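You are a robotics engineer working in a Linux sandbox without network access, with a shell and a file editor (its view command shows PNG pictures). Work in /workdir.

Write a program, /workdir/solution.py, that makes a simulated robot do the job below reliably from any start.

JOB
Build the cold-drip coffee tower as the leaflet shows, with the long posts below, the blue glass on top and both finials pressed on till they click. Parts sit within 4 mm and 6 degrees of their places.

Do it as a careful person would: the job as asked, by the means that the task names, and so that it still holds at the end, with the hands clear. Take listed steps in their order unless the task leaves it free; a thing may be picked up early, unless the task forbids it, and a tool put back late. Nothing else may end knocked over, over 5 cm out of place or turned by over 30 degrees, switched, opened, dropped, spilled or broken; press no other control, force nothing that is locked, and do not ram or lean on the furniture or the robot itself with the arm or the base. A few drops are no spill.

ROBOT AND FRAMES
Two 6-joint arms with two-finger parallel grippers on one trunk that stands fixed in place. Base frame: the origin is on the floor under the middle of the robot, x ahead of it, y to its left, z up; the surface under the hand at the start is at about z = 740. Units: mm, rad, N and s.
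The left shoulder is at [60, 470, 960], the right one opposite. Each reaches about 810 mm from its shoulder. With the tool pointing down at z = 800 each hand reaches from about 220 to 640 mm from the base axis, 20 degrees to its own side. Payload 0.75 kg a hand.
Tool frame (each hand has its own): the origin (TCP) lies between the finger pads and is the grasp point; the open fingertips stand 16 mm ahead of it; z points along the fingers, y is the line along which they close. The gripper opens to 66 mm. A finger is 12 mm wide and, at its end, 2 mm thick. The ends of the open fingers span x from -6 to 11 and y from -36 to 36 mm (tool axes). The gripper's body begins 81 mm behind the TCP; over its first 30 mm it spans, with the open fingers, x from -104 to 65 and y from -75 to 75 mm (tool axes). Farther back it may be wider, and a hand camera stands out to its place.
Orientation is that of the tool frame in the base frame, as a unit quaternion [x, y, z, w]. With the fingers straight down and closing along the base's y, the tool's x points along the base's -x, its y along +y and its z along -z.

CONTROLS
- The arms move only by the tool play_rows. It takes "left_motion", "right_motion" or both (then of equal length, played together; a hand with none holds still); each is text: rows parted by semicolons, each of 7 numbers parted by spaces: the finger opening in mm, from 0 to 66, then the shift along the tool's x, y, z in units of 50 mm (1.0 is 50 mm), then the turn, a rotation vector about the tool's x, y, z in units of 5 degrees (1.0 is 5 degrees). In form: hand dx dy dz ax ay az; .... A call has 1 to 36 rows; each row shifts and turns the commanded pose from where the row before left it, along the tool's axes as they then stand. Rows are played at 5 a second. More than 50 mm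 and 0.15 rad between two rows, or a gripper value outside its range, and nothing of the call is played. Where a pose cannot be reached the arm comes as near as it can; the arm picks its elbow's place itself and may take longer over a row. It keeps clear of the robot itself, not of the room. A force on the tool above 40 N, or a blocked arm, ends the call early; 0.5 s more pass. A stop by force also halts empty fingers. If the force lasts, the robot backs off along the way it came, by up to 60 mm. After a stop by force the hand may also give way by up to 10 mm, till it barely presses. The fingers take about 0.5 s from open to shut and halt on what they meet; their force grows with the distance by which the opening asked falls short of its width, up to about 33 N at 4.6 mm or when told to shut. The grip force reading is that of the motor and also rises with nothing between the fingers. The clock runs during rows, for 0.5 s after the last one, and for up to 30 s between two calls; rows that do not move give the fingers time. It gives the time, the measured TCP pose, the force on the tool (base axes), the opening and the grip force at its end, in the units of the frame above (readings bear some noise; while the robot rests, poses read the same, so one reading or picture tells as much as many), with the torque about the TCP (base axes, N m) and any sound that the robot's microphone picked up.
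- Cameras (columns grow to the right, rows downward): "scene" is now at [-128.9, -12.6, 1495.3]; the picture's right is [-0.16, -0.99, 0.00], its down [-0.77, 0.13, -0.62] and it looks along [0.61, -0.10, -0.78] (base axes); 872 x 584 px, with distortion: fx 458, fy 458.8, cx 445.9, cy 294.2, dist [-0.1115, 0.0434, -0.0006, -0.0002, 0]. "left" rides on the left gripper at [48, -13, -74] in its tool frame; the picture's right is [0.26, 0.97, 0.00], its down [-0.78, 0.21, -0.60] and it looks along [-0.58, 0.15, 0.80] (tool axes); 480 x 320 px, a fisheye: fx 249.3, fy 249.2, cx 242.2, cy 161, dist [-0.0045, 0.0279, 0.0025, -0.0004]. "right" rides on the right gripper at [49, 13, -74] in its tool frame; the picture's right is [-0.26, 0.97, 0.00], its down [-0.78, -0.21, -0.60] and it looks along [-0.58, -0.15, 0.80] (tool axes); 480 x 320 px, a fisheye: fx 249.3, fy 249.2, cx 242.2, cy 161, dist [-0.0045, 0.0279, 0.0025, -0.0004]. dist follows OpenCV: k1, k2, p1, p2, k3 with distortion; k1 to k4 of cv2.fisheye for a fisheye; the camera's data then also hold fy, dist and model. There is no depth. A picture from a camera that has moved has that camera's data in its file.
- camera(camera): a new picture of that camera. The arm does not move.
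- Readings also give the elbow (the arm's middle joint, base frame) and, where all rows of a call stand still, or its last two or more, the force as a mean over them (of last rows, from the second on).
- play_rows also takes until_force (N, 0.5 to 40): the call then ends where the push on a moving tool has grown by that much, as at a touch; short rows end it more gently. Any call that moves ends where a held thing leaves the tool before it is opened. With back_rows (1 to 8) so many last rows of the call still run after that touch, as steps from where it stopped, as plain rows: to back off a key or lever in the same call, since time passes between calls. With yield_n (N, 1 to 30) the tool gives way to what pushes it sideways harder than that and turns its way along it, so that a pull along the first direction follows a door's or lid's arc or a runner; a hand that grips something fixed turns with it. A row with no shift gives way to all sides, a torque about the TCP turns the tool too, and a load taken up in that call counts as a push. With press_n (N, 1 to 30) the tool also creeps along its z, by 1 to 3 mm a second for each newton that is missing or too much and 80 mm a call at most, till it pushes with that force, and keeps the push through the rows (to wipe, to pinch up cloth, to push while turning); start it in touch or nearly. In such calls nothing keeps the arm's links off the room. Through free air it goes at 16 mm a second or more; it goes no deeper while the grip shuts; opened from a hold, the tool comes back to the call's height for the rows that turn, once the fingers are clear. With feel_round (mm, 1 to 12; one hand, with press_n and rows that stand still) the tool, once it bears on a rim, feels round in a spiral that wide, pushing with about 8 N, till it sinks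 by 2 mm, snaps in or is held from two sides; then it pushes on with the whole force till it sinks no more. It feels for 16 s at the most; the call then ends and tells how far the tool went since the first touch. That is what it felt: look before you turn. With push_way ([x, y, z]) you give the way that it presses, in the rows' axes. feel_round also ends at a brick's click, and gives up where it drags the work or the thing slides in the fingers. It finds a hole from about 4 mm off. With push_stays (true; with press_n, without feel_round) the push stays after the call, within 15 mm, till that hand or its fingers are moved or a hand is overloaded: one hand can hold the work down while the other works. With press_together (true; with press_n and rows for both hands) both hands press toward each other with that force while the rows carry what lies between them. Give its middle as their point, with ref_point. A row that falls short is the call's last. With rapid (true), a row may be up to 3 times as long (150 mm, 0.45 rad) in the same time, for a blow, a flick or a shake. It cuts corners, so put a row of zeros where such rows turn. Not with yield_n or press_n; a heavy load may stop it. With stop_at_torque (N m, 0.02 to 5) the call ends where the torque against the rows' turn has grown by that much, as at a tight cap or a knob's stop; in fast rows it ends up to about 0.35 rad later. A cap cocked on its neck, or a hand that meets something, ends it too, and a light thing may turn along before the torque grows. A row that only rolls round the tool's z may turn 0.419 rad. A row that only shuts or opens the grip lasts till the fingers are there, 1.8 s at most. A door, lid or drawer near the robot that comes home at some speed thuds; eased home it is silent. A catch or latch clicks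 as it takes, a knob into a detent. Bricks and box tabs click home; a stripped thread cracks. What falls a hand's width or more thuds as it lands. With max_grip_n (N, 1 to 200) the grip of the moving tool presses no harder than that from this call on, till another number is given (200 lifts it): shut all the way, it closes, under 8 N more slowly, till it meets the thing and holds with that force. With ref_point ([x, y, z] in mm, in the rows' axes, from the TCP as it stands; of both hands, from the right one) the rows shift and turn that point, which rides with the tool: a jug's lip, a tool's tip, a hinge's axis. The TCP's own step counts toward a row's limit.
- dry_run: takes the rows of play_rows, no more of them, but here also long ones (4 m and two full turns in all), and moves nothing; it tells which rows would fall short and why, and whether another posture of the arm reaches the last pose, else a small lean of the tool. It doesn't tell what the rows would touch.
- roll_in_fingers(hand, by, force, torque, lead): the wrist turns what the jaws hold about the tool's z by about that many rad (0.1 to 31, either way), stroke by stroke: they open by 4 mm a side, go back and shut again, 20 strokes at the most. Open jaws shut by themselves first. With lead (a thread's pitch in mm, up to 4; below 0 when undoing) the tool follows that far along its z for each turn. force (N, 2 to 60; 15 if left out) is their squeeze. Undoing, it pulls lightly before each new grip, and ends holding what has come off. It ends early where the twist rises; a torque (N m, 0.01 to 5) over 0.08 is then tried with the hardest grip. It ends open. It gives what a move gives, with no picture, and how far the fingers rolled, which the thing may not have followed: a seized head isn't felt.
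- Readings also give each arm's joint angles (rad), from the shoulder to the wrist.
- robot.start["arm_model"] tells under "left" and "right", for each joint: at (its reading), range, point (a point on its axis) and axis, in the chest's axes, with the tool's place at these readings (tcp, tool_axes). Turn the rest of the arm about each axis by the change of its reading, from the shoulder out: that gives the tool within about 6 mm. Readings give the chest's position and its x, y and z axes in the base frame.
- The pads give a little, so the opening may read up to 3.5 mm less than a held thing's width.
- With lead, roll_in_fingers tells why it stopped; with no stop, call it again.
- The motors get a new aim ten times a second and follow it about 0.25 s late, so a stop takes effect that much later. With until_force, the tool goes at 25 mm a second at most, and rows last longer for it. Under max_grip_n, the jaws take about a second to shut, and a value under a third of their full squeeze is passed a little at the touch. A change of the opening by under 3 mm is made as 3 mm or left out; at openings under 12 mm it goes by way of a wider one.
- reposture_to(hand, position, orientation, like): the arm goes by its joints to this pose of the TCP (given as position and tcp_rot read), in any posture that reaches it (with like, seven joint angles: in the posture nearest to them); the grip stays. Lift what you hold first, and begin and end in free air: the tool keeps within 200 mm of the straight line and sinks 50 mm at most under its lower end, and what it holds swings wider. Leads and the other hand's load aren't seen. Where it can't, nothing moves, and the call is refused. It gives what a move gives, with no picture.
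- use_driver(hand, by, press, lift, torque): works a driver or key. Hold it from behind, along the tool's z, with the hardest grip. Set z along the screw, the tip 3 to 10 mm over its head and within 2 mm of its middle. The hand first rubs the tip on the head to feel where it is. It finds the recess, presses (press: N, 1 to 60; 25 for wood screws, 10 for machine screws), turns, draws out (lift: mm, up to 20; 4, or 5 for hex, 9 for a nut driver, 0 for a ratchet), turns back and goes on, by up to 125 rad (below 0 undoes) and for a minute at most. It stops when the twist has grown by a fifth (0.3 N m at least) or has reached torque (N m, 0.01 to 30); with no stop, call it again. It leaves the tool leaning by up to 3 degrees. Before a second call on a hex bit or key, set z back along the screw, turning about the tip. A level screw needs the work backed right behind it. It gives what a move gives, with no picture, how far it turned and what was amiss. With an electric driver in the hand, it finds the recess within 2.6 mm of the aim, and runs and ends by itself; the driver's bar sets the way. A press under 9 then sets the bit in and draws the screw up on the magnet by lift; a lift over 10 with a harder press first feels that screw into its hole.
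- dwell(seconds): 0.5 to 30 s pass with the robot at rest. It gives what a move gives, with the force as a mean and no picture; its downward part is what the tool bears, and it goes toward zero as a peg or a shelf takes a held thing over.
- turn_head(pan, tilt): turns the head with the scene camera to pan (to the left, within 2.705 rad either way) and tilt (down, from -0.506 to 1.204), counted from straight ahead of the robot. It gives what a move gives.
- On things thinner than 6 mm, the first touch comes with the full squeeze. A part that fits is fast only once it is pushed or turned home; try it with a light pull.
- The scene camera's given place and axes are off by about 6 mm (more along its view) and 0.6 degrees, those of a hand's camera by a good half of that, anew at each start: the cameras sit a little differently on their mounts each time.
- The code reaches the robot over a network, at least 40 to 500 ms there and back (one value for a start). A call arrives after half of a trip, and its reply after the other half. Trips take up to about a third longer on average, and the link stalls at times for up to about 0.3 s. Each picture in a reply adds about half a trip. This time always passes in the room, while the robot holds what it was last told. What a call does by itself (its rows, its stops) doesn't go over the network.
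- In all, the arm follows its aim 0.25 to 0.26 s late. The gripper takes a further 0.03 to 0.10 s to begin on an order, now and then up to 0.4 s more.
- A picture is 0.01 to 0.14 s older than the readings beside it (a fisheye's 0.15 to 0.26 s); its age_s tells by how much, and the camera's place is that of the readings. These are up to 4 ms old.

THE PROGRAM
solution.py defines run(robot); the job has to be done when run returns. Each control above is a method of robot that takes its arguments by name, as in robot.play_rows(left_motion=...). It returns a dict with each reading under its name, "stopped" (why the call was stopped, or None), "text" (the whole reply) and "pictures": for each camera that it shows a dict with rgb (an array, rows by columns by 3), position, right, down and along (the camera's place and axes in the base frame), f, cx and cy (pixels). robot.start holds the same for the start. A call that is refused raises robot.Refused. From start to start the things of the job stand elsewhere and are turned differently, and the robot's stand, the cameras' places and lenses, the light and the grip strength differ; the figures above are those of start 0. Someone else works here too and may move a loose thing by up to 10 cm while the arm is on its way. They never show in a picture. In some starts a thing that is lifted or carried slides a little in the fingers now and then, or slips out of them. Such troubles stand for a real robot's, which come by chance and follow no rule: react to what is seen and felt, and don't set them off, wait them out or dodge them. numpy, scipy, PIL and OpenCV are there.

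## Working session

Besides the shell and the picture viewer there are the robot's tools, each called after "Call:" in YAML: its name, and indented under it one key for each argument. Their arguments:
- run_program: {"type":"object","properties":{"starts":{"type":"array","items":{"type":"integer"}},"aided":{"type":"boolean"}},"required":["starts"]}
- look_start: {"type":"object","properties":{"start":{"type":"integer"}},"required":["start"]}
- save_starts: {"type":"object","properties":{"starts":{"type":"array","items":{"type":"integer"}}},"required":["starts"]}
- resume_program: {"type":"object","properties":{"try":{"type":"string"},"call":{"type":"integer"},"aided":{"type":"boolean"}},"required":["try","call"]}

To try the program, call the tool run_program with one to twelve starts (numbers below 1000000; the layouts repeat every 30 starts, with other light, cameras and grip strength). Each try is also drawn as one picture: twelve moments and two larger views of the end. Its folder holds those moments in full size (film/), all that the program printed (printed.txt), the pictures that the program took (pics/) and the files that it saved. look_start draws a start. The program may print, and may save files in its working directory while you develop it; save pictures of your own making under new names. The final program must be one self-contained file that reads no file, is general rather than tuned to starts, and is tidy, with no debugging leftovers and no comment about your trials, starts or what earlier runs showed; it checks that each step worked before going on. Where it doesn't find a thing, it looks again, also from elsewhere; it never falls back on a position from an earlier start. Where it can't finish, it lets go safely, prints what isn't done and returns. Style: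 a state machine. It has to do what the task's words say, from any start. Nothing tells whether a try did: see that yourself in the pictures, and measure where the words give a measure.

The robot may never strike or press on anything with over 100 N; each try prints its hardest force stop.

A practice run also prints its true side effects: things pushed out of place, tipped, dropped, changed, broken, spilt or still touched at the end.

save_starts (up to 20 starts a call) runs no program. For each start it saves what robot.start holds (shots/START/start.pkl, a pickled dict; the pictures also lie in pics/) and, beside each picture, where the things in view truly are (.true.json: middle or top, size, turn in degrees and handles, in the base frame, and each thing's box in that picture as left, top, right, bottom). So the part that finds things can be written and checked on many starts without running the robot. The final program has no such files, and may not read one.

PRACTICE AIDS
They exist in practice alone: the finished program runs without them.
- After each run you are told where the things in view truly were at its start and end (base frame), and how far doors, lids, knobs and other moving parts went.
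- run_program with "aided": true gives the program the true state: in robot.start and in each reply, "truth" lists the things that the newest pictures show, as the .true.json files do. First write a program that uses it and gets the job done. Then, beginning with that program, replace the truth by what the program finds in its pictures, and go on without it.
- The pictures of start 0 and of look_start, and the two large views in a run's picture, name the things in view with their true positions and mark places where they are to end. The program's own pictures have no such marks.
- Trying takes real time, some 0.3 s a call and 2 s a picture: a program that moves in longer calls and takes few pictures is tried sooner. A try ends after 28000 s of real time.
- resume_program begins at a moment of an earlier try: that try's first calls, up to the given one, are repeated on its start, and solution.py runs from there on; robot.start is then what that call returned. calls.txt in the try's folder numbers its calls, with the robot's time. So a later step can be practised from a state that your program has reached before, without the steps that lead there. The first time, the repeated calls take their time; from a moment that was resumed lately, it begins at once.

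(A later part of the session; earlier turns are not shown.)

```bash
cd /workdir; python3 - <<'E'
import cv2,glob,numpy as np
d='runs/064_start134';fs=sorted(glob.glob(d+'/pics/*.png'))[3:];calls=[l.split() for l in open(d+'/calls.txt') if l[0].isdigit()]
cam={int(c[0]):f for c,f in zip([c for c in calls if c[3]=='camera'],fs)}
ims=[]
for n in (263,268,272,278,284,287,291,293,296,298,302,309,313,319,323,327,332,333,335,339,345,347,348,355):
    im=cv2.imread(cam[n])
    if 'scene' in cam[n]: im=im[100:380,240:660]
    c=cv2.resize(im,(300,200));cv2.putText(c,'%d %s'%(n,cam[n].split('_')[-1][0]),(4,18),0,.6,(0,0,255),2);ims.append(c)
cv2.imwrite('pics/check134.png',np.vstack([np.hstack(ims[i:i+6]) for i in range(0,24,6)]))
E
```

```text
(no output)
```

View /workdir/pics/check134.png

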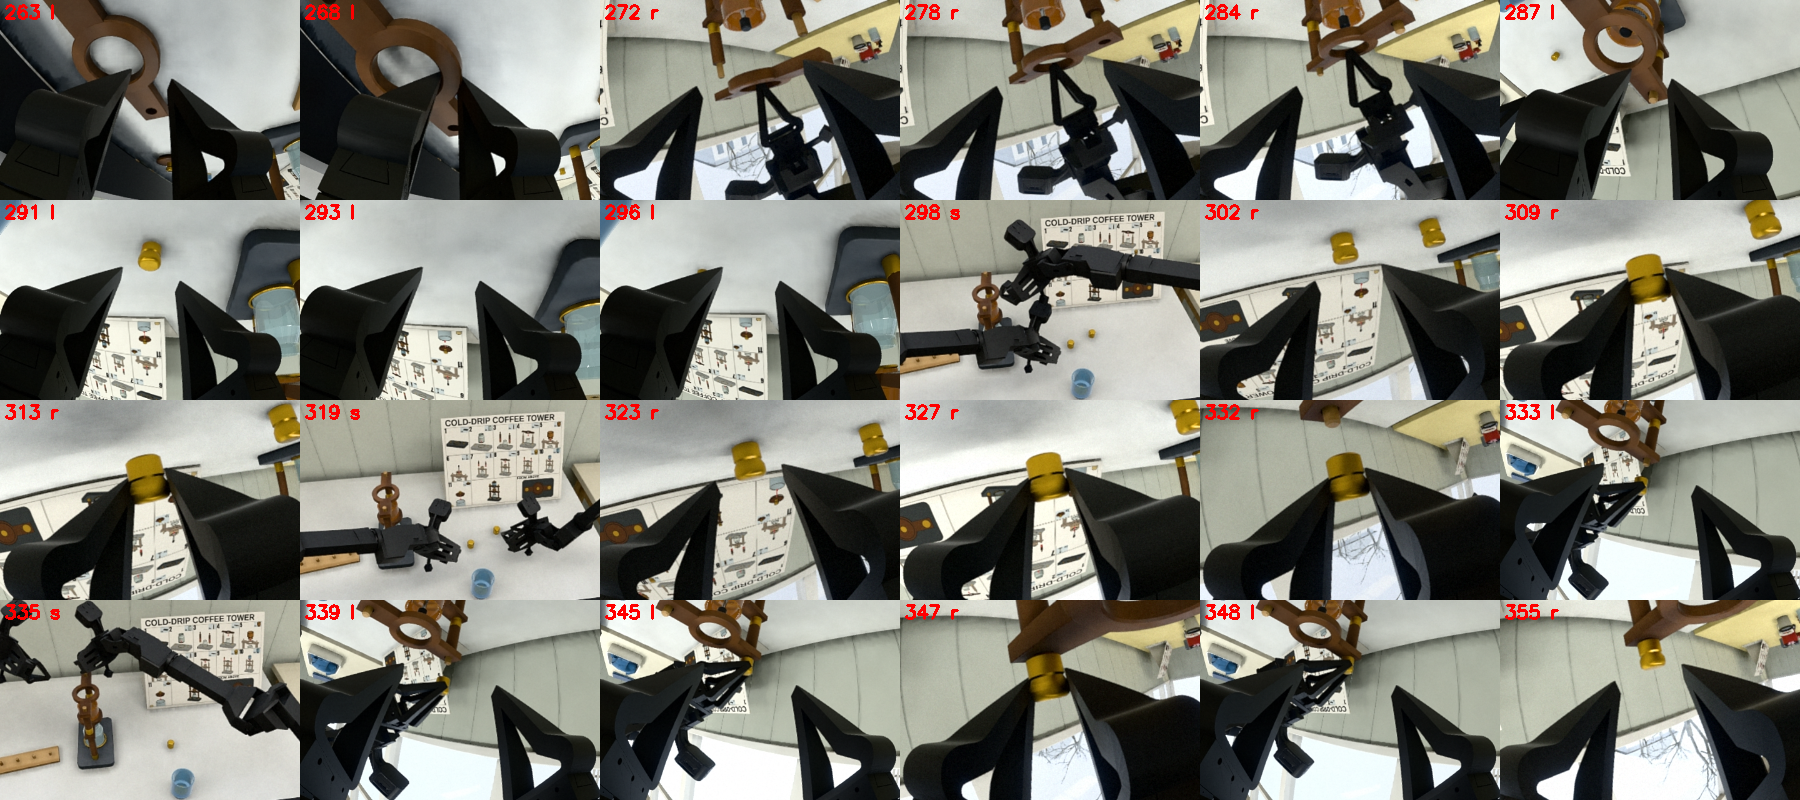

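```bash
cd /workdir; md5sum solution.py runs/063_start114/solution.py runs/064_start138/solution.py; grep -l "the tower is built" runs/06[34]_*/printed.txt | wc -l; grep -H "left the" runs/06[34]_*/printed.txt | cut -c1-60; grep -c "import pickle\|open(\|truth" solution.py
```

```text
7f2f66237f1083e3d17a8c0aedbb871c  solution.py
7f2f66237f1083e3d17a8c0aedbb871c  runs/063_start114/solution.py
7f2f66237f1083e3d17a8c0aedbb871c  runs/064_start138/solution.py
23
runs/064_start127/printed.txt:trouble: the right arm stopped
0
```

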